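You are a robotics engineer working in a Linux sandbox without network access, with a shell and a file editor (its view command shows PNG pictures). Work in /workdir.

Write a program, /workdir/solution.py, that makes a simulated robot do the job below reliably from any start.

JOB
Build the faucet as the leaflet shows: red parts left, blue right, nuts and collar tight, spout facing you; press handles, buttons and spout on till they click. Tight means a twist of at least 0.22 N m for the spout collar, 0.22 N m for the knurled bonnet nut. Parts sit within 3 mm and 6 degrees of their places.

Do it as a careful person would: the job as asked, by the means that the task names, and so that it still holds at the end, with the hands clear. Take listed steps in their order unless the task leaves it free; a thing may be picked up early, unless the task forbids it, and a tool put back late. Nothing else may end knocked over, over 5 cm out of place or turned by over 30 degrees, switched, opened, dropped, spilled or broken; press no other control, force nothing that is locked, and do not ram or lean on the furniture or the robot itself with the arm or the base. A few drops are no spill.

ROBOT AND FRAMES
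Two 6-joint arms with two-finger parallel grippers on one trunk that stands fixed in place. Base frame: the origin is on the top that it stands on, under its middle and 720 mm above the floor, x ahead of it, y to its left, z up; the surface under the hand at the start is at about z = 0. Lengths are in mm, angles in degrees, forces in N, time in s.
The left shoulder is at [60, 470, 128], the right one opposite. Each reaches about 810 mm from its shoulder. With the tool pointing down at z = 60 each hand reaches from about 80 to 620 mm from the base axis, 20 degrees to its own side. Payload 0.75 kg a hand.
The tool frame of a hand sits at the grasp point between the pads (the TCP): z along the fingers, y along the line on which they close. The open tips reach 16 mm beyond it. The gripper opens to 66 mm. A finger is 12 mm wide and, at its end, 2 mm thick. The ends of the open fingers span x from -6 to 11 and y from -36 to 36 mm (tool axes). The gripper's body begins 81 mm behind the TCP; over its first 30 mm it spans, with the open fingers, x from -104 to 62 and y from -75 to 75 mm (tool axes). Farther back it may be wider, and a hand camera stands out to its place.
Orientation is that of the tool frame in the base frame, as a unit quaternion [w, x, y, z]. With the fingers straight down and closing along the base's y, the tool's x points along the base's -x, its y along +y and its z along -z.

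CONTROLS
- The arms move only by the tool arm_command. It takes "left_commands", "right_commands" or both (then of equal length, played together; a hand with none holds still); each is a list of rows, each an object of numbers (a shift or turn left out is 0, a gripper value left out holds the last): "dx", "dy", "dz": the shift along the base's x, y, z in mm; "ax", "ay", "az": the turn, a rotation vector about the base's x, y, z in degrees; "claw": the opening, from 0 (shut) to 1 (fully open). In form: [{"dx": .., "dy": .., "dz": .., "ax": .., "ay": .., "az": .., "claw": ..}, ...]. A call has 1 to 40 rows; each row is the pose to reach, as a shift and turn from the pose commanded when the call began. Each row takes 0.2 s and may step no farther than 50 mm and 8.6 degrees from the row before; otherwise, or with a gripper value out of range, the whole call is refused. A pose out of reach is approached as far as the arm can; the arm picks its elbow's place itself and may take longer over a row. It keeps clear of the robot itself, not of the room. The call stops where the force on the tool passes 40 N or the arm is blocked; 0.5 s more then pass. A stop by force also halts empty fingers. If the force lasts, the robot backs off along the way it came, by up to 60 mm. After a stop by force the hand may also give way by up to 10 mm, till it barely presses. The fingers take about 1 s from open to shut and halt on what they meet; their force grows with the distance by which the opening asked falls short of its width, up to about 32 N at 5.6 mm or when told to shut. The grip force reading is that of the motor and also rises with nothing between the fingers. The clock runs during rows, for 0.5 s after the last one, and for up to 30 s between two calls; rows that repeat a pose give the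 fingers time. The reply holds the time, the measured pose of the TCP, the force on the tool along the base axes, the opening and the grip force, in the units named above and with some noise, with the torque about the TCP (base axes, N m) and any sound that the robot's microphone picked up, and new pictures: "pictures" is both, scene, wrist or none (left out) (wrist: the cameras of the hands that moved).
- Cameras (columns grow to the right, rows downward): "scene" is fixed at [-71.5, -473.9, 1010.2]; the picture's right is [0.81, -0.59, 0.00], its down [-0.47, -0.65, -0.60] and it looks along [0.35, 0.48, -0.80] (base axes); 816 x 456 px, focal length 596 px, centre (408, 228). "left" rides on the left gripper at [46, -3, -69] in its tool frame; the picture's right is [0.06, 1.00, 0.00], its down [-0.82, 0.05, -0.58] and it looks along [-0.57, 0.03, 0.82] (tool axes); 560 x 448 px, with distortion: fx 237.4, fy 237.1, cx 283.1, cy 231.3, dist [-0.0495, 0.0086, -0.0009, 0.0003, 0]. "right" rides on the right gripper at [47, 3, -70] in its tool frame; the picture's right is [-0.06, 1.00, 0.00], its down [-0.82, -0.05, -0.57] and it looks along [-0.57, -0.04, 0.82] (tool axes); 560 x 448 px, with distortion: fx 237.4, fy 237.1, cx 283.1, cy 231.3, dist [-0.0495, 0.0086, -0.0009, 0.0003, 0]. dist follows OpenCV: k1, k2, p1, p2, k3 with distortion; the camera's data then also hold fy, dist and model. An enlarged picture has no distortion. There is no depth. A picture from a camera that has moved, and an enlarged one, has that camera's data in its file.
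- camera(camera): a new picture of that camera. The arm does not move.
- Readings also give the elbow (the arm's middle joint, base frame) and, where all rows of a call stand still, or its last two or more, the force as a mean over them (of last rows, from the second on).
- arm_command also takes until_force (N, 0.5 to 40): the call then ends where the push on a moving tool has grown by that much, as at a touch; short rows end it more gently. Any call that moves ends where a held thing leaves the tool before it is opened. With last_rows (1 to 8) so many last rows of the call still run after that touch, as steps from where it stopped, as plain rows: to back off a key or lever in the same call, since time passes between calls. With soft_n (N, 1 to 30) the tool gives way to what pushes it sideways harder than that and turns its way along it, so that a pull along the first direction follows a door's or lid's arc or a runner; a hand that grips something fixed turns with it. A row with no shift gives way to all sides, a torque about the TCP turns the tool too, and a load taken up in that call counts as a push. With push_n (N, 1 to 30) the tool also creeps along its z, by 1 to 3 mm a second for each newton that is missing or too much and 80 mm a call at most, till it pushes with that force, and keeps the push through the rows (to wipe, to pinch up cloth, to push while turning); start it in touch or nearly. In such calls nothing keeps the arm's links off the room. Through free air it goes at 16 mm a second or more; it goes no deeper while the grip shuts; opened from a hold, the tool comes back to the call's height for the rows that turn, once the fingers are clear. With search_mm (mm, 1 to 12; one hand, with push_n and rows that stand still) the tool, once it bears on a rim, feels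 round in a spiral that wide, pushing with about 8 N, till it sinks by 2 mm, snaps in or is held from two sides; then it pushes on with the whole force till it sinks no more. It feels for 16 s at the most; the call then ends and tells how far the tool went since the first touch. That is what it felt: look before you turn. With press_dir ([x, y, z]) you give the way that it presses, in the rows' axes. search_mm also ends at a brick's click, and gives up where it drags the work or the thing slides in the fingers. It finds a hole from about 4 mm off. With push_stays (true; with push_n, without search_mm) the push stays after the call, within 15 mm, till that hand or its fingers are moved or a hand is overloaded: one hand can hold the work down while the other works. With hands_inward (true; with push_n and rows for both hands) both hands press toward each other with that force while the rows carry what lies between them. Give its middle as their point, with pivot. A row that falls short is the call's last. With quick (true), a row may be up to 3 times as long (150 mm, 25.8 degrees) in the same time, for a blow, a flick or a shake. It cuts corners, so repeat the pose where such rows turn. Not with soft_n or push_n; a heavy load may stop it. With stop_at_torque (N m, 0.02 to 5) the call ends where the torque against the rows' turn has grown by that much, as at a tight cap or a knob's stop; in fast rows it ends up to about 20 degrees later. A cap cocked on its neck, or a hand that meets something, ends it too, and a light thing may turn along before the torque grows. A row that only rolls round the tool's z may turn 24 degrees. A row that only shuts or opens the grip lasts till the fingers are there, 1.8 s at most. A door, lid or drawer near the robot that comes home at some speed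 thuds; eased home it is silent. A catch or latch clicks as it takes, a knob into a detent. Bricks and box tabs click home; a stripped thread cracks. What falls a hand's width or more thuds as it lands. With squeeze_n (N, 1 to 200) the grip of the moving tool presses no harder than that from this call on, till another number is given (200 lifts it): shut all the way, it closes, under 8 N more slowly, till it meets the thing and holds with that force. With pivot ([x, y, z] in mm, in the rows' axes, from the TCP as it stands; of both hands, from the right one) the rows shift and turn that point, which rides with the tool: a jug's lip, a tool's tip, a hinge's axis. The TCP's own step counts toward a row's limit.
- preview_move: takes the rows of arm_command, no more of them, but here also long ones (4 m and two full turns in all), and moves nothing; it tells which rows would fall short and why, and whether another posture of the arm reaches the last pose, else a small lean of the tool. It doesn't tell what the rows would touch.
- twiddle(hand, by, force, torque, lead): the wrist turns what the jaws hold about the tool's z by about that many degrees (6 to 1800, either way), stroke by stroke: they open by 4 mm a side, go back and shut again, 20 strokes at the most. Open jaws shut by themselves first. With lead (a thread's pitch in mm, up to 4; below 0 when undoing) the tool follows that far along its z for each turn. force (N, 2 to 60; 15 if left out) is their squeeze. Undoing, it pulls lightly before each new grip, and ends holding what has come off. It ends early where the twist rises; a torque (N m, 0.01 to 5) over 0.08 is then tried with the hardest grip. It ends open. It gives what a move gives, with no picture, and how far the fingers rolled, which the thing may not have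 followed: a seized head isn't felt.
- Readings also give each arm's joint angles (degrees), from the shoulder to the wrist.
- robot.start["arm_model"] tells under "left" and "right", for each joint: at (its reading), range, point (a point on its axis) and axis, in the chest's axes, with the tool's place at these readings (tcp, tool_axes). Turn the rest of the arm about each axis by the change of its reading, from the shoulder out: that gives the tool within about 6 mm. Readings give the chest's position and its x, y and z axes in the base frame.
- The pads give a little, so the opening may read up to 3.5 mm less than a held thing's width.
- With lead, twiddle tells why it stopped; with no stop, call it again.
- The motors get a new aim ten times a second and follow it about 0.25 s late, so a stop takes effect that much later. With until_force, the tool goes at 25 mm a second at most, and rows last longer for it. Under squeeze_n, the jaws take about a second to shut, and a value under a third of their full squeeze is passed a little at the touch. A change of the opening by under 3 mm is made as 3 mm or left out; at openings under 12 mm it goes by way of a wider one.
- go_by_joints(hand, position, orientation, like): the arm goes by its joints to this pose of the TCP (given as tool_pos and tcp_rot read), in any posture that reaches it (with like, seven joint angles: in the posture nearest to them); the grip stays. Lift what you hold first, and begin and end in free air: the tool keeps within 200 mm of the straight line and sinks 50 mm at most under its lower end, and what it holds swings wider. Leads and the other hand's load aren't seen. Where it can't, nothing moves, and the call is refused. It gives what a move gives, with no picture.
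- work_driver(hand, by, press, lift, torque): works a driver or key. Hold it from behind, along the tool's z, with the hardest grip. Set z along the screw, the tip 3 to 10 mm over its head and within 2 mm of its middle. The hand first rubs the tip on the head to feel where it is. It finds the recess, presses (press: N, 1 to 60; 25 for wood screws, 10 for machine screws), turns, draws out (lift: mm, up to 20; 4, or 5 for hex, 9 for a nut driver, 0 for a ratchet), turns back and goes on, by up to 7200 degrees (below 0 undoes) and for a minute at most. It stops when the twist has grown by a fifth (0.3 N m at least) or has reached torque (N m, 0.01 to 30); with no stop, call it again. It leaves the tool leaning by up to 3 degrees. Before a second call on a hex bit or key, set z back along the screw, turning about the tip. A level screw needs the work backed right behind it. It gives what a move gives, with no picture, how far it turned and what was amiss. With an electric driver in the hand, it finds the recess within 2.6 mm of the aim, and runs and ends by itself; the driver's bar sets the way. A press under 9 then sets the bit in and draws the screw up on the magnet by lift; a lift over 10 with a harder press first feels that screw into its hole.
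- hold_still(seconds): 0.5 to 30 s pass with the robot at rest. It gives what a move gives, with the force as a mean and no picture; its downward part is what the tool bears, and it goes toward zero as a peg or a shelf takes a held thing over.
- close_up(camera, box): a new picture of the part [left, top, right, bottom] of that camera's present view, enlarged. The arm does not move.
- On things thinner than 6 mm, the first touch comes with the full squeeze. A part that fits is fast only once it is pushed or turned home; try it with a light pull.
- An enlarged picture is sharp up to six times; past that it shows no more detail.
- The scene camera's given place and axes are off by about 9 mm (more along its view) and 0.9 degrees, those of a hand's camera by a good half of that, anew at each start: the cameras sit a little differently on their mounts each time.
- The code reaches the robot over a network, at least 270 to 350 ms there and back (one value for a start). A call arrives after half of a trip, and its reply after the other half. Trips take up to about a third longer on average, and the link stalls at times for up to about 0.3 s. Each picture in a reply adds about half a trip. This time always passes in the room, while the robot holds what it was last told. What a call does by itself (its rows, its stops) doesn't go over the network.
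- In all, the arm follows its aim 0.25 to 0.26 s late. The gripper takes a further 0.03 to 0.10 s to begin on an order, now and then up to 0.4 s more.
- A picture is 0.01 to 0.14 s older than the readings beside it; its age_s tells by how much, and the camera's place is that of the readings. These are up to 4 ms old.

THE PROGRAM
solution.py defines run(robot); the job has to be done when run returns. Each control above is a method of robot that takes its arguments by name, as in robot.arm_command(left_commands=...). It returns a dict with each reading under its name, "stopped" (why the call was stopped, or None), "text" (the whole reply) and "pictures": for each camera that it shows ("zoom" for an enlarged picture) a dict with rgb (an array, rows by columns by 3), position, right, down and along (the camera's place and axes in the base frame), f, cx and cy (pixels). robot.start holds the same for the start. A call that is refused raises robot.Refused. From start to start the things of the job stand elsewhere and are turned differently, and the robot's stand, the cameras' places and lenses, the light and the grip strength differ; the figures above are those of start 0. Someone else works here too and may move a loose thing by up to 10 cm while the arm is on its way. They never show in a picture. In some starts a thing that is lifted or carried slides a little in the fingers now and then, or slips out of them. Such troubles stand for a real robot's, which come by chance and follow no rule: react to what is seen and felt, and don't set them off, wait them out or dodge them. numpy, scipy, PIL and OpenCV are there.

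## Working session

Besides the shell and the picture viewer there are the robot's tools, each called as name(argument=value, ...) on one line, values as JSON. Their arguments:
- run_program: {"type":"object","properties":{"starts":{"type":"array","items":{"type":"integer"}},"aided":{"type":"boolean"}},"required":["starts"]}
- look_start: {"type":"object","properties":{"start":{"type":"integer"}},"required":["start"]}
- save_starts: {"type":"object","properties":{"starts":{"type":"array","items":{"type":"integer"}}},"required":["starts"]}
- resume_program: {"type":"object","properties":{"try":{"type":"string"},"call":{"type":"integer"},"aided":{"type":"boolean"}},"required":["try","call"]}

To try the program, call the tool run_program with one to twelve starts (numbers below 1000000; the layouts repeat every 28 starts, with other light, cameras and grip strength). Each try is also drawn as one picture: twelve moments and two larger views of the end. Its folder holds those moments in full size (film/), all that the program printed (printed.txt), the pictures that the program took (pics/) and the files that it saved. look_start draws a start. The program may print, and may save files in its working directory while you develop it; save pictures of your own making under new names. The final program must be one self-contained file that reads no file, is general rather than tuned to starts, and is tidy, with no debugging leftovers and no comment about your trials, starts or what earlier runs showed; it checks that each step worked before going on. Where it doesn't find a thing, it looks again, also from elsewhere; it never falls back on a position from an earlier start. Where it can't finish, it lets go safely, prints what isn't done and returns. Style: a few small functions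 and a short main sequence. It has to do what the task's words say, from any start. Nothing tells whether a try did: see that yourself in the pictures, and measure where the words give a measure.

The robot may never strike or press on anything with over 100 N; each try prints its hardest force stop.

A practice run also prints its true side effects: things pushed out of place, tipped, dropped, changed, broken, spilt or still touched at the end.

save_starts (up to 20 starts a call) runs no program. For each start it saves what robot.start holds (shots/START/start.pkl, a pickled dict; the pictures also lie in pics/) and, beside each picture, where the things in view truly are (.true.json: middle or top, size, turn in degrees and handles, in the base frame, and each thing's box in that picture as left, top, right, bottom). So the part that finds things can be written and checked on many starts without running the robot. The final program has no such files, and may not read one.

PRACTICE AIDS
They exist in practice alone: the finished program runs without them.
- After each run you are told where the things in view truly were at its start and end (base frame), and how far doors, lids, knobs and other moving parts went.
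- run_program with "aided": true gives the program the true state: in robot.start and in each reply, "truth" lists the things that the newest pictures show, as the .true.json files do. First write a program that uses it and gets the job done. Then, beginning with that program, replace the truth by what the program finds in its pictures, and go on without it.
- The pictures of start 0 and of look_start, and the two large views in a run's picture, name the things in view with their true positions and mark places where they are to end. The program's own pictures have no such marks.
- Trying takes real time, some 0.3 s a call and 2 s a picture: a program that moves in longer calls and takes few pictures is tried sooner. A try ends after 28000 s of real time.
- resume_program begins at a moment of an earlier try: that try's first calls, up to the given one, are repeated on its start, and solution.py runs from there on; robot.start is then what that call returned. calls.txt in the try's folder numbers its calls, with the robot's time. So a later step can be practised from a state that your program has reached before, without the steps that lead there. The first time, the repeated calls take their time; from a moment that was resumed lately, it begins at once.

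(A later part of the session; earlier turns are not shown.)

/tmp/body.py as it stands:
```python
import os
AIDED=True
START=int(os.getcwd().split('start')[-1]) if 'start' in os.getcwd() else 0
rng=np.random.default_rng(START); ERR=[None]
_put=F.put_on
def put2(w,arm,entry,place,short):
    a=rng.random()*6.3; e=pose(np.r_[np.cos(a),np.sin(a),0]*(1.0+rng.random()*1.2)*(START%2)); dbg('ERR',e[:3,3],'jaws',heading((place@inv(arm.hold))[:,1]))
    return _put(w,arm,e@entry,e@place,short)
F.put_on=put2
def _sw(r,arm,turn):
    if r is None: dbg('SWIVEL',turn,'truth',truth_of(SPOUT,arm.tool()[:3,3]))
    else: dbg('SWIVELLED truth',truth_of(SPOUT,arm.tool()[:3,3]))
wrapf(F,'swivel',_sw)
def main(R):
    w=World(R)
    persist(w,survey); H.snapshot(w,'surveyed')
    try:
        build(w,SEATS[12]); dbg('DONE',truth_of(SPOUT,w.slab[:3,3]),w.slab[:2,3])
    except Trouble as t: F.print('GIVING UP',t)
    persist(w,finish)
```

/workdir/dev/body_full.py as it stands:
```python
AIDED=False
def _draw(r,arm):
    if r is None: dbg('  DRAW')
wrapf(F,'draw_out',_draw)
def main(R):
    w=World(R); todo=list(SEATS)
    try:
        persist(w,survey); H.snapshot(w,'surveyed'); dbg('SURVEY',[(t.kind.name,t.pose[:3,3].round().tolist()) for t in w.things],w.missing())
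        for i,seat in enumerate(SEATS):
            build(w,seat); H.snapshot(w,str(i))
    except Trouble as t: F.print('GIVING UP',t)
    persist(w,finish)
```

```bash
cd /workdir; for s in 162 157 151 149 143 141 137 135 133 136; do echo == $s; dev/lg 050_start$s 'PLAN spout' 'ERR|LOWER|PRINT|SWIVEL|DONE|load spout|press' 40 | cut -c1-150 | sed 's/vs nominal.*//; s/open .*{/{/' | tail -n +1 | awk '/ERR/{p=1} p' | head -24; done
```

```text
== 162
[92] ERR [0. 0. 0.] jaws -90.05107806194101
[94] load spout change [-0.64 -0.96 1.25 0.21 0.09 -0.01] 
[97] load spout change [ 1.17 -0.17 -1.47 0.08 0.55 0.13] 
[100] LOWER from [ 1.21 0.3 30.12 0.12 -0.36 -0.15] [ 55. 8. 75. 1. 97. -123.]
[106] LOWER to [-0.05 -0.4 0.28 0.05 0.06 0.02] 
[107] load spout change [ 1.11 -0.46 -0.57 0.11 0.64 -0.06] 
[108] press 1 2s went [ 0.1 -0.11 -1.2 -0. -0. -0.1 ] open 17.1 gf 33.0 F [2.5 2.4 4.9]
[124] SWIVEL 0.9013826791844508 truth ([228.0, -139.0, 172.0], -90.0, 3, [60.0, 283.0])
[126] SWIVELLED truth ([228.0, -140.0, 172.0], -89.0, 3, [60.0, 283.0])
[127] press 12 3s went [ 0.48 3.88 -1.42 1.31 0.08 -0.85] open 17.3 gf 33.1 F [ 2.1 -0.5 16.4]
[128] press 20 2s went [ 1.87 -1.77 -6.59 0.55 -0.6 -0.23] {'heard': 'snap'}
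[129] press 1 1s went [ 0.09 0.11 -0.21 -0.56 0.29 0.12] open 17.3 gf 32.4 F [-3.1 -1.7 1.8]
[134] DONE ([232.0, -139.0, 173.0], -91.0, 0, [64.0, 281.0]) [ 286.1 -139.1]
== 157
[95] ERR [-0.18 2.03 0. ] jaws -89.98214992429448
[97] load spout change [ 1.13 -0.38 0.27 -0.12 0.32 0. ] 
[100] load spout change [ 0.58 -0.06 -0.81 0.04 0.1 -0.01] 
[103] LOWER from [-1.25 -0.62 29.64 -0.27 0.17 0.07] [ 52. 1. 84. -0. 97. -128.]
[109] LOWER to [-0.43 0.13 -0.55 -0.19 0.11 -0.04] 
[110] load spout change [ 2.71 1.76 -1.57 -0.74 1.75 0.06] 
[111] press 1 2s went [ 0. 0. -0.09 0.08 -0.06 -0. ] open 17.2 gf 31.2 F [ 0. -1.1 2.8]
[127] SWIVEL 2.0716117300659107 truth ([228.0, -188.0, 172.0], -91.0, 2, [61.0, 283.0])
[129] SWIVELLED truth ([228.0, -189.0, 172.0], -89.0, 3, [60.0, 283.0])
[130] press 12 3s went [ 2.95 -0.18 -1.99 0.68 0.11 -0.79] {'heard': 'snap'}
[131] press 1 1s went [ 0.39 -0.48 -0.12 -0.3 0.2 0.07] open 17.3 gf 31.2 F [-5.9 -5.8 2.4]
[136] DONE ([232.0, -189.0, 173.0], -91.0, 0, [64.0, 281.0]) [ 288.02 -188.29]
== 151
[96] ERR [-1.43 0.06 0. ] jaws -89.53761237838688
[98] load spout change [-1.72 -0.13 4.43 0.53 -1.37 0.04] 
[101] load spout change [ 0.72 0.09 -0.37 0.01 0.22 0.01] 
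[104] LOWER from [ 0.24 0.74 30.1 0.07 -0.39 -0.17] [ 59. -6. 92. -1. 96. -120.]
[107] press 5 2s went [ 0.55 -0.68 -11.23 -0.12 0.19 0.05] open 17.2 gf 33.2 F [2.5 6.1 0.7]
[109] LOWER to [ 0.96 -0.57 -1.77 -0.15 -0.15 -0.02] 
[110] load spout change [ 1.27 0.06 -0.42 -0.05 0.56 0.02] 
[111] press 1 7s went [-0. 0.1 -0.5 0. 0. 0. ] open 17.2 gf 33.5 F [0.1 0.4 4.9]
[127] SWIVEL 1.6767818560236947 truth ([177.0, -188.0, 171.0], -91.0, 3, [60.0, 283.0])
[129] SWIVELLED truth ([178.0, -191.0, 172.0], -90.0, 3, [60.0, 283.0])
[130] press 12 3s went [ 1.33 4.56 -1.47 1.64 -0.02 -0.61] open 17.2 gf 33.1 F [-2.2 -3.6 13.8]
[131] press 20 2s went [ 1.87 -3.29 -3.33 -0.11 -0.07 -0.36] {'heard': 'snap'}
[132] press 1 1s went [-0.03 0.17 -0.13 -0.61 0.16 0.23] open 17.2 gf 32.7 F [-4.1 -2.1 0.8]
[137] DONE ([182.0, -189.0, 173.0], -91.0, 0, [64.0, 281.0]) [ 241.9 -190.23]
== 149
[118] ERR [1.14 0.65 0. ] jaws -179.96693463897535
[120] load spout change [ 1.56 0.14 -2.1 -0.07 0.61 0.07] 
[123] load spout change [ 2.75 0.09 0.91 -0.12 0.56 0.04] 
[132] LOWER from [ 0.13 -0.52 29.81 -0.36 0.36 -0.19] [ 61. 20. 74. 24. 50. -40.]
[135] press 5 2s went [-0.48 0.34 -0.12 0.99 -0.27 -0.1 ] open 17.2 gf 32.5 F [5.1 9.7 6.2]
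[137] load spout change [ 4.79 -1.65 -0.02 0.58 1.32 -0.44] 
[139] load spout change [-0.78 -0.21 1.13 0.14 -1.15 -0.11] 
[142] LOWER from [ 0.15 -0.41 27.95 -0.28 0.05 -0.09] [ 61. 20. 74. 25. 51. -40.]
[147] LOWER to [-0.11 1.55 -0.07 0.24 -0.1 0.36] 
[148] load spout change [ 0.9 0.4 -1.12 -0.12 0.69 0.2 ] 
[149] press 1 11s went [-0.11 0. -1.38 0.05 0.11 0.13] open 17.2 gf 33.3 F [0.5 1.2 5. ]
[166] SWIVEL 0.6156108243789049 truth ([228.0, 61.0, 172.0], -91.0, 3, [60.0, 283.0])
[168] SWIVELLED truth ([227.0, 61.0, 172.0], -91.0, 3, [60.0, 283.0])
[169] press 12 3s went [-1.11 -0.42 -1.45 -2.49 -0.75 1.21] open 17.2 gf 33.0 F [ 3.9 -3. 14.5]
[170] press 20 2s went [ 4.03 0.16 -3.05 -1.19 -0.05 1.3 ] {'heard': 'snap'}
[171] press 1 1s went [ 1.06 -0.03 -0.06 0.86 0.35 -0.03] open 17.6 gf 33.2 F [-1.3 -0.2 2.9]
[176] DONE ([232.0, 59.0, 173.0], -89.0, 0, [64.0, 281.0]) [280.35 61.68]
== 143
[92] ERR [-1.87 1.11 0. ] jaws -90.30752407215502
[94] load spout change [ 0.73 -0.5 2.1 -0.25 -0.41 -0.1 ] 
[97] load spout change [ 2.12 -0.45 -2.98 0.22 1.45 -0.01] 
[100] LOWER from [-1.91 -0.7 28.09 -0. 0.36 0.15] [ 45. -7. 94. 4. 95. -136.]
[105] LOWER to [-0.1 0.29 0.34 0.13 -0.06 0.07] 
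[106] load spout change [ 3.53 0.72 0.11 -0.3 1.4 0.07] 
[107] press 1 2s went [ 0.1 -0. 0. -0. -0. -0.2] open 17.0 gf 32.8 F [0.9 0.5 1.7]
[129] SWIVEL 0.9701896365458254 truth ([228.0, -239.0, 172.0], -90.0, 2, [61.0, 283.0])
[131] SWIVELLED truth ([229.0, -240.0, 172.0], -89.0, 2, [61.0, 283.0])
[132] press 12 3s went [ 2.9 -1.06 -2.46 0.73 -0.29 -0.98] {'heard': 'snap'}
[133] press 1 2s went [ 0.02 0. 0.01 -0.06 -0.09 -0.06] open 17.3 gf 32.7 F [-2.9 -2.4 0.6]
[138] DONE ([232.0, -240.0, 173.0], -90.0, 0, [64.0, 281.0]) [ 285.25 -240.88]
== 141
[98] ERR [-0.16 -2.19 0. ] jaws -89.62130272962227
[100] load spout change [ 1.11 -0.33 -0.67 0. 0.32 -0.01] 
[103] load spout change [ 1.17 -0.32 -0.98 0.09 0.66 -0. ] 
[106] LOWER from [-0.58 -0.62 28. -0.34 0.24 0.36] [ 56. 9. 74. -1. 98. -121.]
[109] press 5 2s went [ 0. 0. 0. -0.08 0.05 0.1 ] open 17.2 gf 32.6 F [4.8 7.2 7.6]
[111] load spout change [ 1.16 2.11 -0.81 -0.83 0.78 0.13] 
[113] load spout change [-0.04 0.03 0.79 -0.02 -0.41 -0.08] 
[116] LOWER from [ 0.63 -0.82 29.96 -0.13 -0.01 -0.01] [ 55. 9. 75. -0. 97. -121.]
[119] press 5 2s went [-0.31 -0.4 -0.01 0.17 -0.12 0.09] open 17.2 gf 32.7 F [5.9 7.7 9.5]
[121] load spout change [ 1.03 0.1 -0.4 -0.02 0.56 0.01] 
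[123] load spout change [-0.12 -0.06 -0.02 0.02 -0.17 -0.01] 
[126] LOWER from [-0.6 -0.31 30.26 0.14 0. -0.07] [ 56. 8. 75. 0. 97. -121.]
[129] press 5 2s went [ 0.1 0.1 -0.2 -0.16 0.11 0.11] open 17.2 gf 32.9 F [ 3.7 4.4 16.8]
[131] load spout change [ 0.91 0.26 -0.15 -0.11 0.31 -0.01] 
[133] load spout change [ 0.07 -0. 0.04 0.01 -0.01 -0. ] 
[139] LOWER from [ 0.68 -0.23 29.54 0.04 -0.3 -0.16] [ 55. 8. 76. 0. 97. -121.]
[142] press 5 2s went [ 0.1 0.1 -0. 0.16 -0.11 -0.01] open 17.2 gf 32.5 F [ 5.2 6.7 11.1]
[144] load spout change [ 1.91 -0.01 -0.54 -0.02 1. 0.03] 
[146] load spout change [ 0.09 0.04 0.07 -0.01 -0.04 0. ] 
[149] LOWER from [-0.23 0.31 30.46 -0.11 -0.08 0.05] [ 55. 10. 74. 1. 98. -121.]
[154] LOWER to [ 0.23 -0.54 0.21 0.01 -0.12 0.23] 
[155] load spout change [ 1.4 -0.84 -0.08 0.32 0.53 -0.04] 
[156] press 1 2s went [-0.1 0.09 -0.01 0.11 -0.2 0.09] open 17.2 gf 32.6 F [ 7.1 10.5 4.1]
[172] SWIVEL -0.9316047590990024 truth ([228.0, -141.0, 172.0], -88.0, 2, [61.0, 283.0])
== 137
[102] ERR [ 0.85 -1.02 0. ] jaws -90.64131371137768
[104] load spout change [ 1.91 0.36 0.76 -0.07 0.82 -0. ] 
[107] load spout change [ 0.55 0.1 -0.45 0. -0.06 -0. ] 
[110] LOWER from [-0.67 0.82 31.99 0.11 0.26 -0.34] [ 52. -1. 86. 1. 93. -126.]
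[113] press 5 2s went [-0.29 0.2 -0.06 0.24 -0.18 0.1 ] open 17.1 gf 33.0 F [3.7 4.6 5.5]
[115] load spout change [-0.06 0.61 -0.63 -0.21 -0.18 0.01] 
[117] load spout change [ 0.04 0.07 -0.07 -0.04 0. -0. ] 
[120] LOWER from [-1.07 1.21 30.31 0.34 0.07 -0.07] [ 52. -2. 87. 1. 92. -126.]
[123] press 5 2s went [-0.11 0. -0. 0.06 0.08 0. ] open 17.1 gf 32.6 F [3.7 5. 6.2]
[125] load spout change [ 0.51 2.2 0.22 -0.85 0.61 0.21] 
[127] load spout change [-0.09 0.06 0.31 -0.01 -0.2 0.01] 
[130] LOWER from [-0.46 1.23 27.47 0.08 -0.05 -0.04] [ 52. -2. 88. 2. 91. -126.]
[135] LOWER to [ 0.56 -0.2 0.29 -0.04 -0.2 -0.06] 
[136] load spout change [ 6.18 -0.84 4.79 0.21 2.53 0.1 ] 
[137] press 1 2s went [-0. 0.1 -0.92 0.08 -0.06 -0.01] open 17.1 gf 32.7 F [5.7 7.1 4.7]
[153] SWIVEL -1.0139079830587434 truth ([228.0, -191.0, 172.0], -88.0, 3, [60.0, 283.0])
[155] SWIVELLED truth ([228.0, -191.0, 172.0], -89.0, 3, [61.0, 283.0])
[156] press 12 3s went [-1.15 2.09 -1.71 1.98 -0.94 -1.63] open 17.1 gf 33.0 F [ 2.5 -0.9 16.2]
[157] press 20 2s went [ 4.22 -2.25 -1.57 0.64 -0.2 -1.44] {'heard': 'snap'}
[158] press 1 2s went [ 0.06 -0.03 0.16 -0.65 0.34 0.2 ] open 17.4 gf 33.3 F [ 1.8 2.6 -0.1]
[163] DONE ([232.0, -189.0, 173.0], -91.0, 0, [64.0, 281.0]) [ 277.48 -193.5 ]
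== 135
[127] ERR [-1.27 -0.41 0. ] jaws -179.71990676115794
[129] load spout change [-1.61 0.31 -0.88 -0.05 -0.21 0.17] 
[132] load spout change [ 0.09 0.33 1.47 -0.21 -0.45 0.21] 
[138] LOWER from [ 0.38 -0.85 29.48 -0.13 0.24 -0.27] [ 60. 20. 74. 23. 53. -38.]
[143] LOWER to [ 0.53 0.72 0.02 0.38 -0.17 0.33] 
[144] load spout change [-0.26 -0.23 -0.6 0.07 0.18 -0.13] 
[145] press 1 3s went [ 0.38 -0.09 -2.41 0.01 0.11 0.02] open 17.3 gf 32.9 F [1.9 1.7 4.4]
[165] SWIVEL -1.2299573444992973 truth ([228.0, 59.0, 172.0], -89.0, 3, [60.0, 283.0])
[167] SWIVELLED truth ([228.0, 60.0, 172.0], -91.0, 2, [61.0, 283.0])
[168] press 12 3s went [ 0.74 -4.97 -1.41 -1.61 0.35 0.85] open 17.3 gf 32.6 F [ 0.3 0.4 14.5]
[169] press 20 2s went [ 1.07 2.14 -7.11 -0.44 -0.69 -0.22] {'heard': 'snap'}
[170] press 1 2s went [ 0.1 -0.06 -0.18 0.59 0.24 -0.18] open 17.3 gf 32.9 F [-6.4 8.1 3.9]
[175] DONE ([232.0, 59.0, 173.0], -89.0, 0, [64.0, 281.0]) [282.28 60.19]
== 133
[110] ERR [ 1.6 -0.22 0. ] jaws -149.97935258951244
[112] load spout change [ 0.2 -1.01 0.13 0.09 -0.17 -0.05] 
[115] load spout change [ 0.41 0.03 0.54 -0.11 0.31 -0.02] 
[118] LOWER from [-0.3 -0.59 31.13 0.3 0.13 0.13] [ 51. 14. 79. 30. 75. -70.]
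[123] LOWER to [-0.79 0.92 0.19 0.33 -0.09 0.12] 
[124] load spout change [ 0.32 0.17 -0.88 -0.02 0.1 0.01] 
[125] press 1 2s went [ 0.29 -0.09 -1.1 -0.14 0.04 -0.53] open 17.1 gf 26.8 F [ 7.8 10. 0.1]
[142] SWIVEL 0.36630389084552917 truth ([229.0, -41.0, 172.0], -90.0, 2, [62.0, 283.0])
[144] SWIVELLED truth ([229.0, -39.0, 172.0], -90.0, 2, [62.0, 283.0])
[145] press 12 3s went [-1.42 -1.55 -1.09 -2.98 -0.95 0.63] open 17.1 gf 26.4 F [ 3.2 -4.7 12.5]
[146] press 20 2s went [ 3.54 0.65 -2.44 -1.65 -0.2 0.96] {'heard': 'snap'}
[147] press 1 1s went [ 0.58 0.15 -0.09 0.98 0.33 0.05] open 17.4 gf 26.9 F [ 0.1 -1.3 4.7]
[152] DONE ([232.0, -41.0, 173.0], -89.0, 0, [64.0, 281.0]) [279.33 -39.76]
== 136
[115] ERR [0. 0. 0.] jaws -150.05078784378495
[117] load spout change [ 0.85 -0.06 -1.45 -0.47 0.84 0.29] 
[120] load spout change [ 0.23 -0.06 0.52 0.05 0. -0.03] 
[123] LOWER from [ 0.05 -0.98 30.14 -0.14 0.24 -0.04] [ 47. 9. 86. 28. 78. -74.]
[128] LOWER to [ 0.13 -0.31 -0.8 0.02 -0.13 0.01] 
[129] load spout change [ 0.77 0.12 -0.68 -0.04 0.33 0.02] 
[130] press 1 3s went [ 0. 0.1 -0.1 -0. 0. -0. ] open 17.1 gf 27.6 F [-2.5 -3.7 1.9]
[147] SWIVEL -1.90378625796356 truth ([228.0, -92.0, 172.0], -88.0, 3, [60.0, 283.0])
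[149] SWIVELLED truth ([228.0, -90.0, 172.0], -90.0, 3, [60.0, 283.0])
[150] press 12 3s went [ 1.6 -4.04 -1.52 -1.97 -0.03 0.5 ] open 17.1 gf 28.3 F [ 1.7 -3.6 14.2]
[151] press 20 2s went [ 2.65 1.83 -3.31 -1.02 0.03 0.73] {'heard': 'snap'}
[152] press 1 2s went [ 0.35 -0.02 -0.48 0.79 0.35 -0. ] open 17.4 gf 27.5 F [-1.7 6.6 6.7]
[157] DONE ([232.0, -90.0, 173.0], -90.0, 0, [64.0, 281.0]) [287.49 -88.06]
```

```bash
cd /workdir; cp dev/body_full.py /tmp/body.py; dev/mk; rm -rf runs/04[0-4]_*/v runs/0[0-3]*/v 2>/dev/null; df -h /workdir | tail -1
```

```text
/dev/vda        252G   18G   64G  22% /
```

run_program(starts=[164,165,166,167,168,169,170,171,172,173,174,175])

```text
start 164: the program ran to its end; ended at 1869 s after 793 calls; force stops 0; side effects: none; picture: runs/051_start164/film.png
truly, at the start (base frame, mm): faucet deck plate middle [299.0, 167.0, 6.0], turned 165.0 degrees; red valve cartridge middle [281.0, -551.0, 33.0], turned 64.0 degrees; handle dome middle [114.0, 301.0, 16.0], turned 71.0 degrees; blue valve cartridge middle [181.0, -519.0, 33.0], turned -126.0 degrees; handle dome middle [426.0, -66.0, 16.0], turned 97.0 degrees; spout collar middle [539.0, 279.0, 14.0], turned 2.0 degrees; knurled bonnet nut middle [266.0, 279.0, 10.0], turned 82.0 degrees; cross handle middle [136.0, -133.0, 17.0], turned -133.0 degrees; red index button middle [474.0, -264.0, 9.0], turned 31.0 degrees; knurled bonnet nut middle [377.0, 351.0, 10.0], turned 52.0 degrees; cross handle middle [124.0, -324.0, 17.0], turned 173.0 degrees; blue index button middle [269.0, -441.0, 9.0], turned -87.0 degrees; gooseneck spout middle [432.0, -405.0, 120.0], turned -1.0 degrees; faucet parts block middle [347.0, -348.0, 20.0], turned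 -91.0 degrees; leaflet middle [603.0, -83.0, 133.0], turned -91.0 degrees
truly, at the end (base frame, mm): faucet deck plate middle [285.0, -90.0, 56.0], turned -90.0 degrees; red valve cartridge middle [285.0, 10.0, 85.0], turned 142.0 degrees; handle dome middle [285.0, 9.0, 78.0], turned 86.0 degrees; handle dome middle [285.0, -191.0, 78.0], turned 137.0 degrees; spout collar middle [285.0, -90.0, 76.0], turned 32.0 degrees; cross handle middle [285.0, 10.0, 113.0], turned 180.0 degrees; red index button middle [285.0, 10.0, 132.0], turned 136.0 degrees; knurled bonnet nut middle [285.0, 10.0, 73.0], turned -67.0 degrees; cross handle middle [285.0, -190.0, 113.0], turned 180.0 degrees; blue index button middle [285.0, -190.0, 132.0], turned -86.0 degrees; gooseneck spout middle [232.0, -91.0, 173.0], turned -89.0 degrees; faucet parts block middle [351.0, -356.0, 20.0], turned -85.0 degrees

start 165: the program ran to its end; ended at 1798 s after 783 calls; force stops 0; side effects: none; picture: runs/051_start165/film.png
truly, at the start (base frame, mm): faucet deck plate middle [292.0, 36.0, 6.0], turned -12.0 degrees; red valve cartridge middle [188.0, -226.0, 33.0], turned -8.0 degrees; handle dome middle [402.0, -221.0, 16.0], turned 123.0 degrees; blue valve cartridge middle [326.0, -538.0, 33.0], turned 128.0 degrees; handle dome middle [67.0, 130.0, 16.0], turned -121.0 degrees; spout collar middle [499.0, 94.0, 14.0], turned -12.0 degrees; knurled bonnet nut middle [174.0, 152.0, 10.0], turned 77.0 degrees; cross handle middle [355.0, -651.0, 17.0], turned -112.0 degrees; red index button middle [150.0, -155.0, 9.0], turned -161.0 degrees; knurled bonnet nut middle [216.0, 225.0, 10.0], turned -10.0 degrees; cross handle middle [73.0, -227.0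, 17.0], turned 108.0 degrees; blue index button middle [265.0, -641.0, 9.0], turned -60.0 degrees; gooseneck spout middle [429.0, -496.0, 120.0], turned -4.0 degrees; faucet parts block middle [348.0, -434.0, 20.0], turned -94.0 degrees; leaflet middle [619.0, -172.0, 133.0], turned -91.0 degrees
truly, at the end (base frame, mm): faucet deck plate middle [285.0, -190.0, 56.0], turned -90.0 degrees; handle dome middle [285.0, -290.0, 78.0], turned -163.0 degrees; handle dome middle [286.0, -89.0, 78.0], turned -121.0 degrees; spout collar middle [285.0, -190.0, 76.0], turned -58.0 degrees; knurled bonnet nut middle [285.0, -290.0, 73.0], turned 20.0 degrees; cross handle middle [285.0, -290.0, 113.0], turned 0.0 degrees; red index button middle [285.0, -90.0, 132.0], turned 169.0 degrees; knurled bonnet nut middle [285.0, -90.0, 73.0], turned -75.0 degrees; cross handle middle [285.0, -90.0, 113.0], turned 90.0 degrees; blue index button middle [285.0, -290.0, 132.0], turned 30.0 degrees; gooseneck spout middle [232.0, -189.0, 173.0], turned -91.0 degrees; faucet parts block middle [347.0, -433.0, 20.0], turned -94.0 degrees

start 166: the program ran to its end; ended at 2081 s after 914 calls; force stops 0; side effects: none; picture: runs/051_start166/film.png
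truly, at the start (base frame, mm): faucet deck plate middle [426.0, 179.0, 6.0], turned 90.0 degrees; red valve cartridge middle [199.0, -115.0, 33.0], turned 85.0 degrees; handle dome middle [176.0, 216.0, 16.0], turned 121.0 degrees; blue valve cartridge middle [454.0, -236.0, 33.0], turned 128.0 degrees; handle dome middle [268.0, 239.0, 16.0], turned -41.0 degrees; spout collar middle [540.0, 248.0, 14.0], turned 11.0 degrees; knurled bonnet nut middle [337.0, 378.0, 10.0], turned 114.0 degrees; cross handle middle [248.0, -490.0, 17.0], turned 135.0 degrees; red index button middle [349.0, -319.0, 21.0], turned 105.0 degrees; knurled bonnet nut middle [340.0, 471.0, 10.0], turned -28.0 degrees; cross handle middle [78.0, -126.0, 17.0], turned -51.0 degrees; blue index button middle [321.0, -491.0, 9.0], turned -163.0 degrees; gooseneck spout middle [404.0, -414.0, 120.0], turned -4.0 degrees; leaflet middle [613.0, -40.0, 133.0], turned -90.0 degrees; faucet parts block middle [323.0, -352.0, 20.0], turned -94.0 degrees
truly, at the end (base frame, mm): faucet deck plate middle [285.0, -41.0, 56.0], turned -90.0 degrees; handle dome middle [286.0, -139.0, 78.0], turned -166.0 degrees; handle dome middle [285.0, 60.0, 78.0], turned -86.0 degrees; spout collar middle [285.0, -40.0, 76.0], turned 17.0 degrees; knurled bonnet nut middle [285.0, -140.0, 73.0], turned 100.0 degrees; cross handle middle [285.0, -140.0, 113.0], turned -180.0 degrees; red index button middle [285.0, 60.0, 132.0], turned -120.0 degrees; knurled bonnet nut middle [285.0, 60.0, 73.0], turned -104.0 degrees; cross handle middle [285.0, 60.0, 113.0], turned 0.0 degrees; blue index button middle [285.0, -140.0, 132.0], turned 3.0 degrees; gooseneck spout middle [232.0, -41.0, 173.0], turned -88.0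 degrees; faucet parts block middle [329.0, -363.0, 20.0], turned -88.0 degrees
Trying again: the left arm was stopped: stopped in row 4 (left hand): the held thing left the tool; the commanded pose is now the measured one.
Trying again: the collar is not between the fingers.
Trying again: the nut is not between the fingers.
Trying again: the right arm was stopped: stopped in row 5 (right hand): the held thing left the tool; the commanded pose is now the measured one.
Trying again: the hand does not get to the red button.
Trying again: the red button is not where it was seen.

start 167: the program ran to its end; ended at 1938 s after 848 calls; force stops 0; side effects: none; picture: runs/051_start167/film.png
truly, at the start (base frame, mm): faucet deck plate middle [427.0, 225.0, 6.0], turned -91.0 degrees; red valve cartridge middle [361.0, -296.0, 33.0], turned -178.0 degrees; handle dome middle [117.0, -79.0, 16.0], turned 133.0 degrees; blue valve cartridge middle [275.0, -563.0, 33.0], turned 132.0 degrees; handle dome middle [163.0, 11.0, 16.0], turned -97.0 degrees; spout collar middle [444.0, 31.0, 14.0], turned -78.0 degrees; knurled bonnet nut middle [243.0, 247.0, 10.0], turned 47.0 degrees; red index button middle [185.0, -479.0, 9.0], turned 62.0 degrees; knurled bonnet nut middle [344.0, 123.0, 10.0], turned -121.0 degrees; cross handle middle [336.0, -754.0, 17.0], turned -163.0 degrees; blue index button middle [504.0, -477.0, 9.0], turned -38.0 degrees; gooseneck spout middle [408.0, -551.0, 120.0], turned 1.0 degrees; leaflet middle [564.0, -221.0, 133.0], turned -89.0 degrees; faucet parts block middle [322.0, -497.0, 20.0], turned -89.0 degrees
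truly, at the end (base frame, mm): faucet deck plate middle [285.0, -239.0, 56.0], turned -90.0 degrees; handle dome middle [285.0, -340.0, 78.0], turned -70.0 degrees; handle dome middle [285.0, -140.0, 78.0], turned -75.0 degrees; spout collar middle [285.0, -240.0, 76.0], turned -88.0 degrees; knurled bonnet nut middle [285.0, -140.0, 73.0], turned 12.0 degrees; cross handle middle [285.0, -140.0, 113.0], turned -90.0 degrees; red index button middle [285.0, -140.0, 132.0], turned 105.0 degrees; knurled bonnet nut middle [285.0, -340.0, 73.0], turned -151.0 degrees; cross handle middle [285.0, -340.0, 113.0], turned -90.0 degrees; blue index button middle [285.0, -340.0, 132.0], turned 66.0 degrees; gooseneck spout middle [232.0, -240.0, 173.0], turned -90.0 degrees; faucet parts block middle [322.0, -496.0, 20.0], turned -89.0 degrees; leaflet middle [564.0, -222.0, 133.0], turned -89.0 degrees
Trying again: the right arm was stopped: stopped in row 6 (right hand): the held thing left the tool; the commanded pose is now the measured one.
Trying again: the collar is not between the fingers.
Trying again: the dome is not where it was seen.

start 168: the program ran to its end; ended at 1828 s after 790 calls; force stops 0; side effects: none; picture: runs/051_start168/film.png
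truly, at the start (base frame, mm): faucet deck plate middle [337.0, 312.0, 6.0], turned 7.0 degrees; red valve cartridge middle [285.0, -239.0, 45.0], turned -23.0 degrees; handle dome middle [17.0, 174.0, 16.0], turned -166.0 degrees; blue valve cartridge middle [179.0, 49.0, 33.0], turned -166.0 degrees; handle dome middle [42.0, 336.0, 16.0], turned 7.0 degrees; spout collar middle [446.0, 408.0, 14.0], turned -158.0 degrees; knurled bonnet nut middle [410.0, 571.0, 10.0], turned 143.0 degrees; cross handle middle [514.0, -337.0, 17.0], turned -85.0 degrees; red index button middle [215.0, -369.0, 9.0], turned -102.0 degrees; knurled bonnet nut middle [295.0, 464.0, 10.0], turned -134.0 degrees; cross handle middle [170.0, -38.0, 17.0], turned 60.0 degrees; blue index button middle [451.0, -247.0, 9.0], turned -62.0 degrees; gooseneck spout middle [318.0, -328.0, 120.0], turned -31.0 degrees; faucet parts block middle [275.0, -236.0, 20.0], turned -121.0 degrees
truly, at the end (base frame, mm): faucet deck plate middle [285.0, 60.0, 56.0], turned -90.0 degrees; handle dome middle [284.0, -41.0, 78.0], turned -165.0 degrees; blue valve cartridge middle [285.0, -41.0, 85.0], turned -162.0 degrees; handle dome middle [285.0, 160.0, 78.0], turned 22.0 degrees; spout collar middle [285.0, 60.0, 76.0], turned 118.0 degrees; knurled bonnet nut middle [285.0, 160.0, 73.0], turned -8.0 degrees; cross handle middle [285.0, -40.0, 113.0], turned -89.0 degrees; knurled bonnet nut middle [285.0, -40.0, 73.0], turned 89.0 degrees; cross handle middle [285.0, 160.0, 113.0], turned -179.0 degrees; blue index button middle [285.0, -40.0, 132.0], turned -60.0 degrees; gooseneck spout middle [232.0, 59.0, 173.0], turned -89.0 degrees; faucet parts block middle [274.0, -236.0, 20.0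], turned -122.0 degrees
Trying again: the red cartridge is not between the fingers.
Trying again: the red button did not click.

start 169: the program ran to its end; ended at 1788 s after 786 calls; force stops 0; side effects: none; picture: runs/051_start169/film.png
truly, at the start (base frame, mm): faucet deck plate middle [339.0, 391.0, 6.0], turned -3.0 degrees; red valve cartridge middle [171.0, -252.0, 33.0], turned 165.0 degrees; handle dome middle [126.0, 229.0, 16.0], turned 147.0 degrees; blue valve cartridge middle [188.0, -376.0, 33.0], turned 178.0 degrees; handle dome middle [157.0, 64.0, 16.0], turned -114.0 degrees; spout collar middle [429.0, 24.0, 14.0], turned 80.0 degrees; knurled bonnet nut middle [336.0, 144.0, 10.0], turned 53.0 degrees; cross handle middle [488.0, -489.0, 17.0], turned 158.0 degrees; red index button middle [411.0, -276.0, 9.0], turned 107.0 degrees; knurled bonnet nut middle [414.0, 200.0, 10.0], turned 175.0 degrees; cross handle middle [267.0, -626.0, 17.0], turned -31.0 degrees; gooseneck spout middle [391.0, -453.0, 120.0], turned -4.0 degrees; leaflet middle [583.0, -7.0, 133.0], turned -87.0 degrees; faucet parts block middle [310.0, -392.0, 20.0], turned -94.0 degrees
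truly, at the end (base frame, mm): faucet deck plate middle [285.0, -140.0, 56.0], turned -90.0 degrees; handle dome middle [285.0, -40.0, 78.0], turned 132.0 degrees; handle dome middle [285.0, -240.0, 78.0], turned -138.0 degrees; spout collar middle [285.0, -140.0, 76.0], turned 80.0 degrees; knurled bonnet nut middle [285.0, -240.0, 73.0], turned 60.0 degrees; cross handle middle [285.0, -40.0, 113.0], turned -180.0 degrees; red index button middle [285.0, -40.0, 132.0], turned 122.0 degrees; knurled bonnet nut middle [285.0, -40.0, 73.0], turned 86.0 degrees; cross handle middle [285.0, -240.0, 113.0], turned 90.0 degrees; blue index button middle [285.0, -240.0, 132.0], turned 123.0 degrees; gooseneck spout middle [232.0, -140.0, 173.0], turned -90.0 degrees; faucet parts block middle [310.0, -391.0, 20.0], turned -94.0 degrees
Trying again: the deck plate is not where it was seen.
Trying again: the nut is not between the fingers.

start 170: the program ran to its end; ended at 1783 s after 793 calls; force stops 0; side effects: none; picture: runs/051_start170/film.png
truly, at the start (base frame, mm): faucet deck plate middle [86.0, 259.0, 6.0], turned 168.0 degrees; red valve cartridge middle [141.0, -65.0, 33.0], turned -91.0 degrees; handle dome middle [109.0, -8.0, 16.0], turned 176.0 degrees; blue valve cartridge middle [356.0, -435.0, 33.0], turned -44.0 degrees; handle dome middle [495.0, 430.0, 16.0], turned -86.0 degrees; spout collar middle [376.0, 147.0, 14.0], turned -139.0 degrees; knurled bonnet nut middle [298.0, 416.0, 10.0], turned -91.0 degrees; cross handle middle [39.0, -290.0, 17.0], turned 178.0 degrees; red index button middle [256.0, -334.0, 9.0], turned -148.0 degrees; knurled bonnet nut middle [388.0, 362.0, 10.0], turned 159.0 degrees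; cross handle middle [372.0, -106.0, 17.0], turned 105.0 degrees; blue index button middle [131.0, -268.0, 9.0], turned 0.0 degrees; gooseneck spout middle [387.0, -282.0, 120.0], turned 9.0 degrees; leaflet middle [542.0, 38.0, 133.0], turned -90.0 degrees; faucet parts block middle [294.0, -241.0, 20.0], turned -81.0 degrees
truly, at the end (base frame, mm): faucet deck plate middle [234.0, 11.0, 56.0], turned -90.0 degrees; red valve cartridge middle [235.0, 110.0, 85.0], turned -10.0 degrees; handle dome middle [235.0, -89.0, 78.0], turned -137.0 degrees; blue valve cartridge middle [235.0, -90.0, 85.0], turned -10.0 degrees; handle dome middle [235.0, 109.0, 78.0], turned -161.0 degrees; spout collar middle [235.0, 10.0, 76.0], turned 155.0 degrees; cross handle middle [235.0, -90.0, 113.0], turned 90.0 degrees; red index button middle [235.0, 110.0, 132.0], turned 78.0 degrees; knurled bonnet nut middle [235.0, -90.0, 73.0], turned -144.0 degrees; cross handle middle [235.0, 110.0, 113.0], turned 180.0 degrees; blue index button middle [235.0, -90.0, 132.0], turned -30.0 degrees; gooseneck spout middle [182.0, 9.0, 173.0], turned -89.0 degrees; faucet parts block middle [294.0, -241.0, 20.0], turned -80.0 degrees

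start 171: the program ran to its end; ended at 1749 s after 798 calls; force stops 0; side effects: none; picture: runs/051_start171/film.png
truly, at the start (base frame, mm): faucet deck plate middle [391.0, -118.0, 6.0], turned -97.0 degrees; red valve cartridge middle [381.0, -338.0, 33.0], turned 72.0 degrees; handle dome middle [78.0, -196.0, 16.0], turned -19.0 degrees; blue valve cartridge middle [191.0, -542.0, 33.0], turned -113.0 degrees; handle dome middle [147.0, 59.0, 16.0], turned 0.0 degrees; spout collar middle [364.0, 185.0, 14.0], turned -157.0 degrees; knurled bonnet nut middle [238.0, 176.0, 10.0], turned 115.0 degrees; cross handle middle [207.0, -671.0, 17.0], turned -6.0 degrees; red index button middle [435.0, -219.0, 9.0], turned 14.0 degrees; knurled bonnet nut middle [486.0, 266.0, 10.0], turned 111.0 degrees; cross handle middle [301.0, -674.0, 17.0], turned 138.0 degrees; blue index button middle [170.0, -271.0, 9.0], turned 55.0 degrees; gooseneck spout middle [434.0, -592.0, 120.0], turned 2.0 degrees; leaflet middle [578.0, -189.0, 133.0], turned -91.0 degrees; faucet parts block middle [348.0, -539.0, 20.0], turned -88.0 degrees
truly, at the end (base frame, mm): faucet deck plate middle [285.0, -239.0, 56.0], turned -90.0 degrees; red valve cartridge middle [285.0, -140.0, 85.0], turned 108.0 degrees; handle dome middle [285.0, -341.0, 78.0], turned -19.0 degrees; handle dome middle [285.0, -141.0, 78.0], turned 30.0 degrees; spout collar middle [285.0, -240.0, 76.0], turned -180.0 degrees; knurled bonnet nut middle [285.0, -340.0, 73.0], turned 69.0 degrees; cross handle middle [285.0, -140.0, 113.0], turned 90.0 degrees; red index button middle [285.0, -140.0, 132.0], turned -33.0 degrees; knurled bonnet nut middle [285.0, -140.0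, 73.0], turned 33.0 degrees; cross handle middle [285.0, -340.0, 113.0], turned -90.0 degrees; blue index button middle [285.0, -340.0, 132.0], turned 70.0 degrees; gooseneck spout middle [232.0, -239.0, 173.0], turned -91.0 degrees; faucet parts block middle [347.0, -539.0, 20.0], turned -88.0 degrees; leaflet middle [578.0, -189.0, 133.0], turned -91.0 degrees
Trying again: the collar is not between the fingers.

start 172: the program ran to its end; ended at 1898 s after 842 calls; force stops 0; side effects: none; picture: runs/051_start172/film.png
truly, at the start (base frame, mm): faucet deck plate middle [261.0, -8.0, 6.0], turned -10.0 degrees; red valve cartridge middle [168.0, -352.0, 33.0], turned -118.0 degrees; handle dome middle [259.0, 122.0, 16.0], turned -10.0 degrees; blue valve cartridge middle [360.0, -254.0, 33.0], turned -139.0 degrees; handle dome middle [441.0, -190.0, 16.0], turned 109.0 degrees; spout collar middle [452.0, 35.0, 14.0], turned -58.0 degrees; knurled bonnet nut middle [98.0, 161.0, 10.0], turned 32.0 degrees; cross handle middle [443.0, -750.0, 17.0], turned -97.0 degrees; red index button middle [453.0, -412.0, 9.0], turned -40.0 degrees; knurled bonnet nut middle [384.0, 177.0, 10.0], turned 95.0 degrees; cross handle middle [127.0, -635.0, 17.0], turned -42.0 degrees; blue index button middle [161.0, -265.0, 9.0], turned -129.0 degrees; gooseneck spout middle [455.0, -598.0, 120.0], turned -9.0 degrees; faucet parts block middle [380.0, -529.0, 20.0], turned -99.0 degrees; leaflet middle [607.0, -195.0, 133.0], turned -91.0 degrees
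truly, at the end (base frame, mm): faucet deck plate middle [285.0, -240.0, 56.0], turned -90.0 degrees; handle dome middle [286.0, -140.0, 78.0], turned -13.0 degrees; handle dome middle [285.0, -341.0, 78.0], turned 153.0 degrees; spout collar middle [285.0, -240.0, 76.0], turned -74.0 degrees; knurled bonnet nut middle [285.0, -340.0, 73.0], turned 3.0 degrees; cross handle middle [285.0, -340.0, 113.0], turned 0.0 degrees; red index button middle [285.0, -140.0, 132.0], turned 33.0 degrees; knurled bonnet nut middle [285.0, -140.0, 73.0], turned 33.0 degrees; cross handle middle [285.0, -140.0, 113.0], turned 89.0 degrees; blue index button middle [285.0, -340.0, 132.0], turned -130.0 degrees; gooseneck spout middle [232.0, -239.0, 173.0], turned -91.0 degrees; faucet parts block middle [381.0, -529.0, 20.0], turned -99.0 degrees; leaflet middle [607.0, -195.0, 133.0], turned -91.0 degrees
Trying again: the spout binds in its hole.
Trying again: the spout binds in its hole.

start 173: the program ran to its end; ended at 1961 s after 873 calls; force stops 0; side effects: none; picture: runs/051_start173/film.png
truly, at the start (base frame, mm): faucet deck plate middle [63.0, 209.0, 6.0], turned -112.0 degrees; red valve cartridge middle [218.0, -248.0, 33.0], turned 156.0 degrees; handle dome middle [358.0, 474.0, 16.0], turned 99.0 degrees; blue valve cartridge middle [426.0, -229.0, 33.0], turned 45.0 degrees; handle dome middle [392.0, 173.0, 16.0], turned -46.0 degrees; spout collar middle [453.0, 463.0, 14.0], turned 18.0 degrees; knurled bonnet nut middle [225.0, 470.0, 10.0], turned 80.0 degrees; cross handle middle [77.0, -91.0, 17.0], turned -119.0 degrees; red index button middle [305.0, -367.0, 9.0], turned -119.0 degrees; knurled bonnet nut middle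 [303.0, 605.0, 10.0], turned -104.0 degrees; cross handle middle [391.0, -18.0, 17.0], turned 11.0 degrees; blue index button middle [350.0, 52.0, 9.0], turned -114.0 degrees; gooseneck spout middle [348.0, -235.0, 120.0], turned 2.0 degrees; leaflet middle [567.0, 133.0, 133.0], turned -90.0 degrees; faucet parts block middle [262.0, -181.0, 20.0], turned -88.0 degrees
truly, at the end (base frame, mm): faucet deck plate middle [235.0, 110.0, 56.0], turned -90.0 degrees; handle dome middle [235.0, 210.0, 78.0], turned 9.0 degrees; handle dome middle [234.0, 10.0, 78.0], turned -91.0 degrees; spout collar middle [235.0, 110.0, 76.0], turned -88.0 degrees; cross handle middle [235.0, 10.0, 113.0], turned -91.0 degrees; red index button middle [235.0, 210.0, 132.0], turned -32.0 degrees; cross handle middle [235.0, 210.0, 113.0], turned -89.0 degrees; blue index button middle [235.0, 10.0, 132.0], turned -145.0 degrees; gooseneck spout middle [182.0, 111.0, 173.0], turned -91.0 degrees; faucet parts block middle [258.0, -218.0, 20.0], turned -64.0 degrees
Trying again: the handle is not where it was seen.

start 174: the program ran to its end; ended at 2000 s after 849 calls; force stops 0; side effects: none; picture: runs/051_start174/film.png
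truly, at the start (base frame, mm): faucet deck plate middle [328.0, 343.0, 6.0], turned -1.0 degrees; red valve cartridge middle [152.0, -172.0, 33.0], turned -2.0 degrees; handle dome middle [450.0, 55.0, 16.0], turned 146.0 degrees; blue valve cartridge middle [286.0, -418.0, 33.0], turned 30.0 degrees; handle dome middle [161.0, 198.0, 16.0], turned -4.0 degrees; spout collar middle [558.0, 352.0, 14.0], turned 173.0 degrees; knurled bonnet nut middle [220.0, 464.0, 10.0], turned -15.0 degrees; cross handle middle [452.0, -66.0, 17.0], turned 103.0 degrees; red index button middle [480.0, -172.0, 9.0], turned 148.0 degrees; knurled bonnet nut middle [383.0, 451.0, 10.0], turned -64.0 degrees; cross handle middle [196.0, -357.0, 17.0], turned 5.0 degrees; blue index button middle [159.0, -260.0, 9.0], turned -84.0 degrees; gooseneck spout middle [405.0, -271.0, 120.0], turned 2.0 degrees; faucet parts block middle [317.0, -218.0, 20.0], turned -88.0 degrees; leaflet middle [608.0, 72.0, 133.0], turned -92.0 degrees
truly, at the end (base frame, mm): faucet deck plate middle [285.0, 60.0, 56.0], turned -90.0 degrees; red valve cartridge middle [285.0, 161.0, 85.0], turned 20.0 degrees; handle dome middle [286.0, -40.0, 78.0], turned 102.0 degrees; handle dome middle [285.0, 161.0, 78.0], turned -107.0 degrees; spout collar middle [285.0, 60.0, 76.0], turned -58.0 degrees; knurled bonnet nut middle [285.0, 160.0, 73.0], turned -152.0 degrees; cross handle middle [285.0, 160.0, 113.0], turned 180.0 degrees; red index button middle [285.0, 160.0, 132.0], turned 104.0 degrees; knurled bonnet nut middle [285.0, -40.0, 73.0], turned 164.0 degrees; cross handle middle [285.0, -40.0, 113.0], turned 0.0 degrees; blue index button middle [285.0, -40.0, 132.0], turned -99.0 degrees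; gooseneck spout middle [232.0, 59.0, 173.0], turned -89.0 degrees; faucet parts block middle [318.0, -220.0, 20.0], turned -87.0 degrees

start 175: the program ran to its end; ended at 2109 s after 916 calls; force stops 8, the hardest at 45 N; side effects: none; picture: runs/051_start175/film.png
truly, at the start (base frame, mm): faucet deck plate middle [257.0, 357.0, 6.0], turned 11.0 degrees; red valve cartridge middle [283.0, -397.0, 33.0], turned 177.0 degrees; handle dome middle [422.0, 129.0, 16.0], turned 6.0 degrees; blue valve cartridge middle [229.0, -396.0, 33.0], turned 152.0 degrees; handle dome middle [216.0, 572.0, 16.0], turned -22.0 degrees; spout collar middle [484.0, 322.0, 14.0], turned 85.0 degrees; knurled bonnet nut middle [238.0, 498.0, 10.0], turned -48.0 degrees; cross handle middle [93.0, -260.0, 17.0], turned 36.0 degrees; red index button middle [456.0, -182.0, 9.0], turned 162.0 degrees; knurled bonnet nut middle [510.0, 384.0, 10.0], turned -83.0 degrees; cross handle middle [434.0, -58.0, 17.0], turned -64.0 degrees; blue index button middle [163.0, -360.0, 9.0], turned -95.0 degrees; gooseneck spout middle [405.0, -266.0, 120.0], turned 0.0 degrees; leaflet middle [624.0, 102.0, 133.0], turned -90.0 degrees; faucet parts block middle [320.0, -210.0, 20.0], turned -90.0 degrees
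truly, at the end (base frame, mm): faucet deck plate middle [286.0, 60.0, 56.0], turned -90.0 degrees; red valve cartridge middle [285.0, 160.0, 85.0], turned -86.0 degrees; handle dome middle [284.0, -40.0, 78.0], turned -39.0 degrees; blue valve cartridge middle [285.0, -41.0, 85.0], turned -175.0 degrees; handle dome middle [285.0, 160.0, 78.0], turned -141.0 degrees; spout collar middle [285.0, 60.0, 76.0], turned -51.0 degrees; knurled bonnet nut middle [285.0, 160.0, 73.0], turned -148.0 degrees; cross handle middle [285.0, -40.0, 113.0], turned 0.0 degrees; knurled bonnet nut middle [285.0, -40.0, 73.0], turned 168.0 degrees; cross handle middle [285.0, 160.0, 113.0], turned -180.0 degrees; blue index button middle [285.0, -40.0, 132.0], turned 145.0 degrees; gooseneck spout middle [232.0, 58.0, 173.0], turned -88.0 degrees; faucet parts block middle [324.0, -226.0, 20.0], turned -99.0 degrees
Trying again: the right arm was stopped: stopped in row 5 (right hand): the force on the tool passed its limit at 42 N (the readings are from after the stop); the commanded pose is now the measured one.
Trying again: the right arm was stopped: stopped in row 4 (right hand): the force on the tool passed its limit at 40 N (the readings are from after the stop); the commanded pose is now the measured one.
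Trying again: the right arm was stopped: stopped in row 5 (right hand): the force on the tool passed its limit at 40 N (the readings are from after the stop); the commanded pose is now the measured one.
Trying again: the right arm was stopped: stopped in row 5 (right hand): the force on the tool passed its limit at 40 N (the readings are from after the stop); the commanded pose is now the measured one.
Trying again: the right arm was stopped: stopped in row 3 (right hand): the force on the tool passed its limit at 40 N (the readings are from after the stop); the commanded pose is now the measured one.
Trying again: the right arm was stopped: stopped in row 5 (right hand): the force on the tool passed its limit at 45 N (the readings are from after the stop); the commanded pose is now the measured one.
Trying again: the right arm was stopped: stopped in row 5 (right hand): the force on the tool passed its limit at 40 N (the readings are from after the stop); the commanded pose is now the measured one.
Trying again: the right arm was stopped: stopped in row 5 (right hand): the force on the tool passed its limit at 43 N (the readings are from after the stop); the commanded pose is now the measured one.
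Trying again: the spout is not where it was seen.
```

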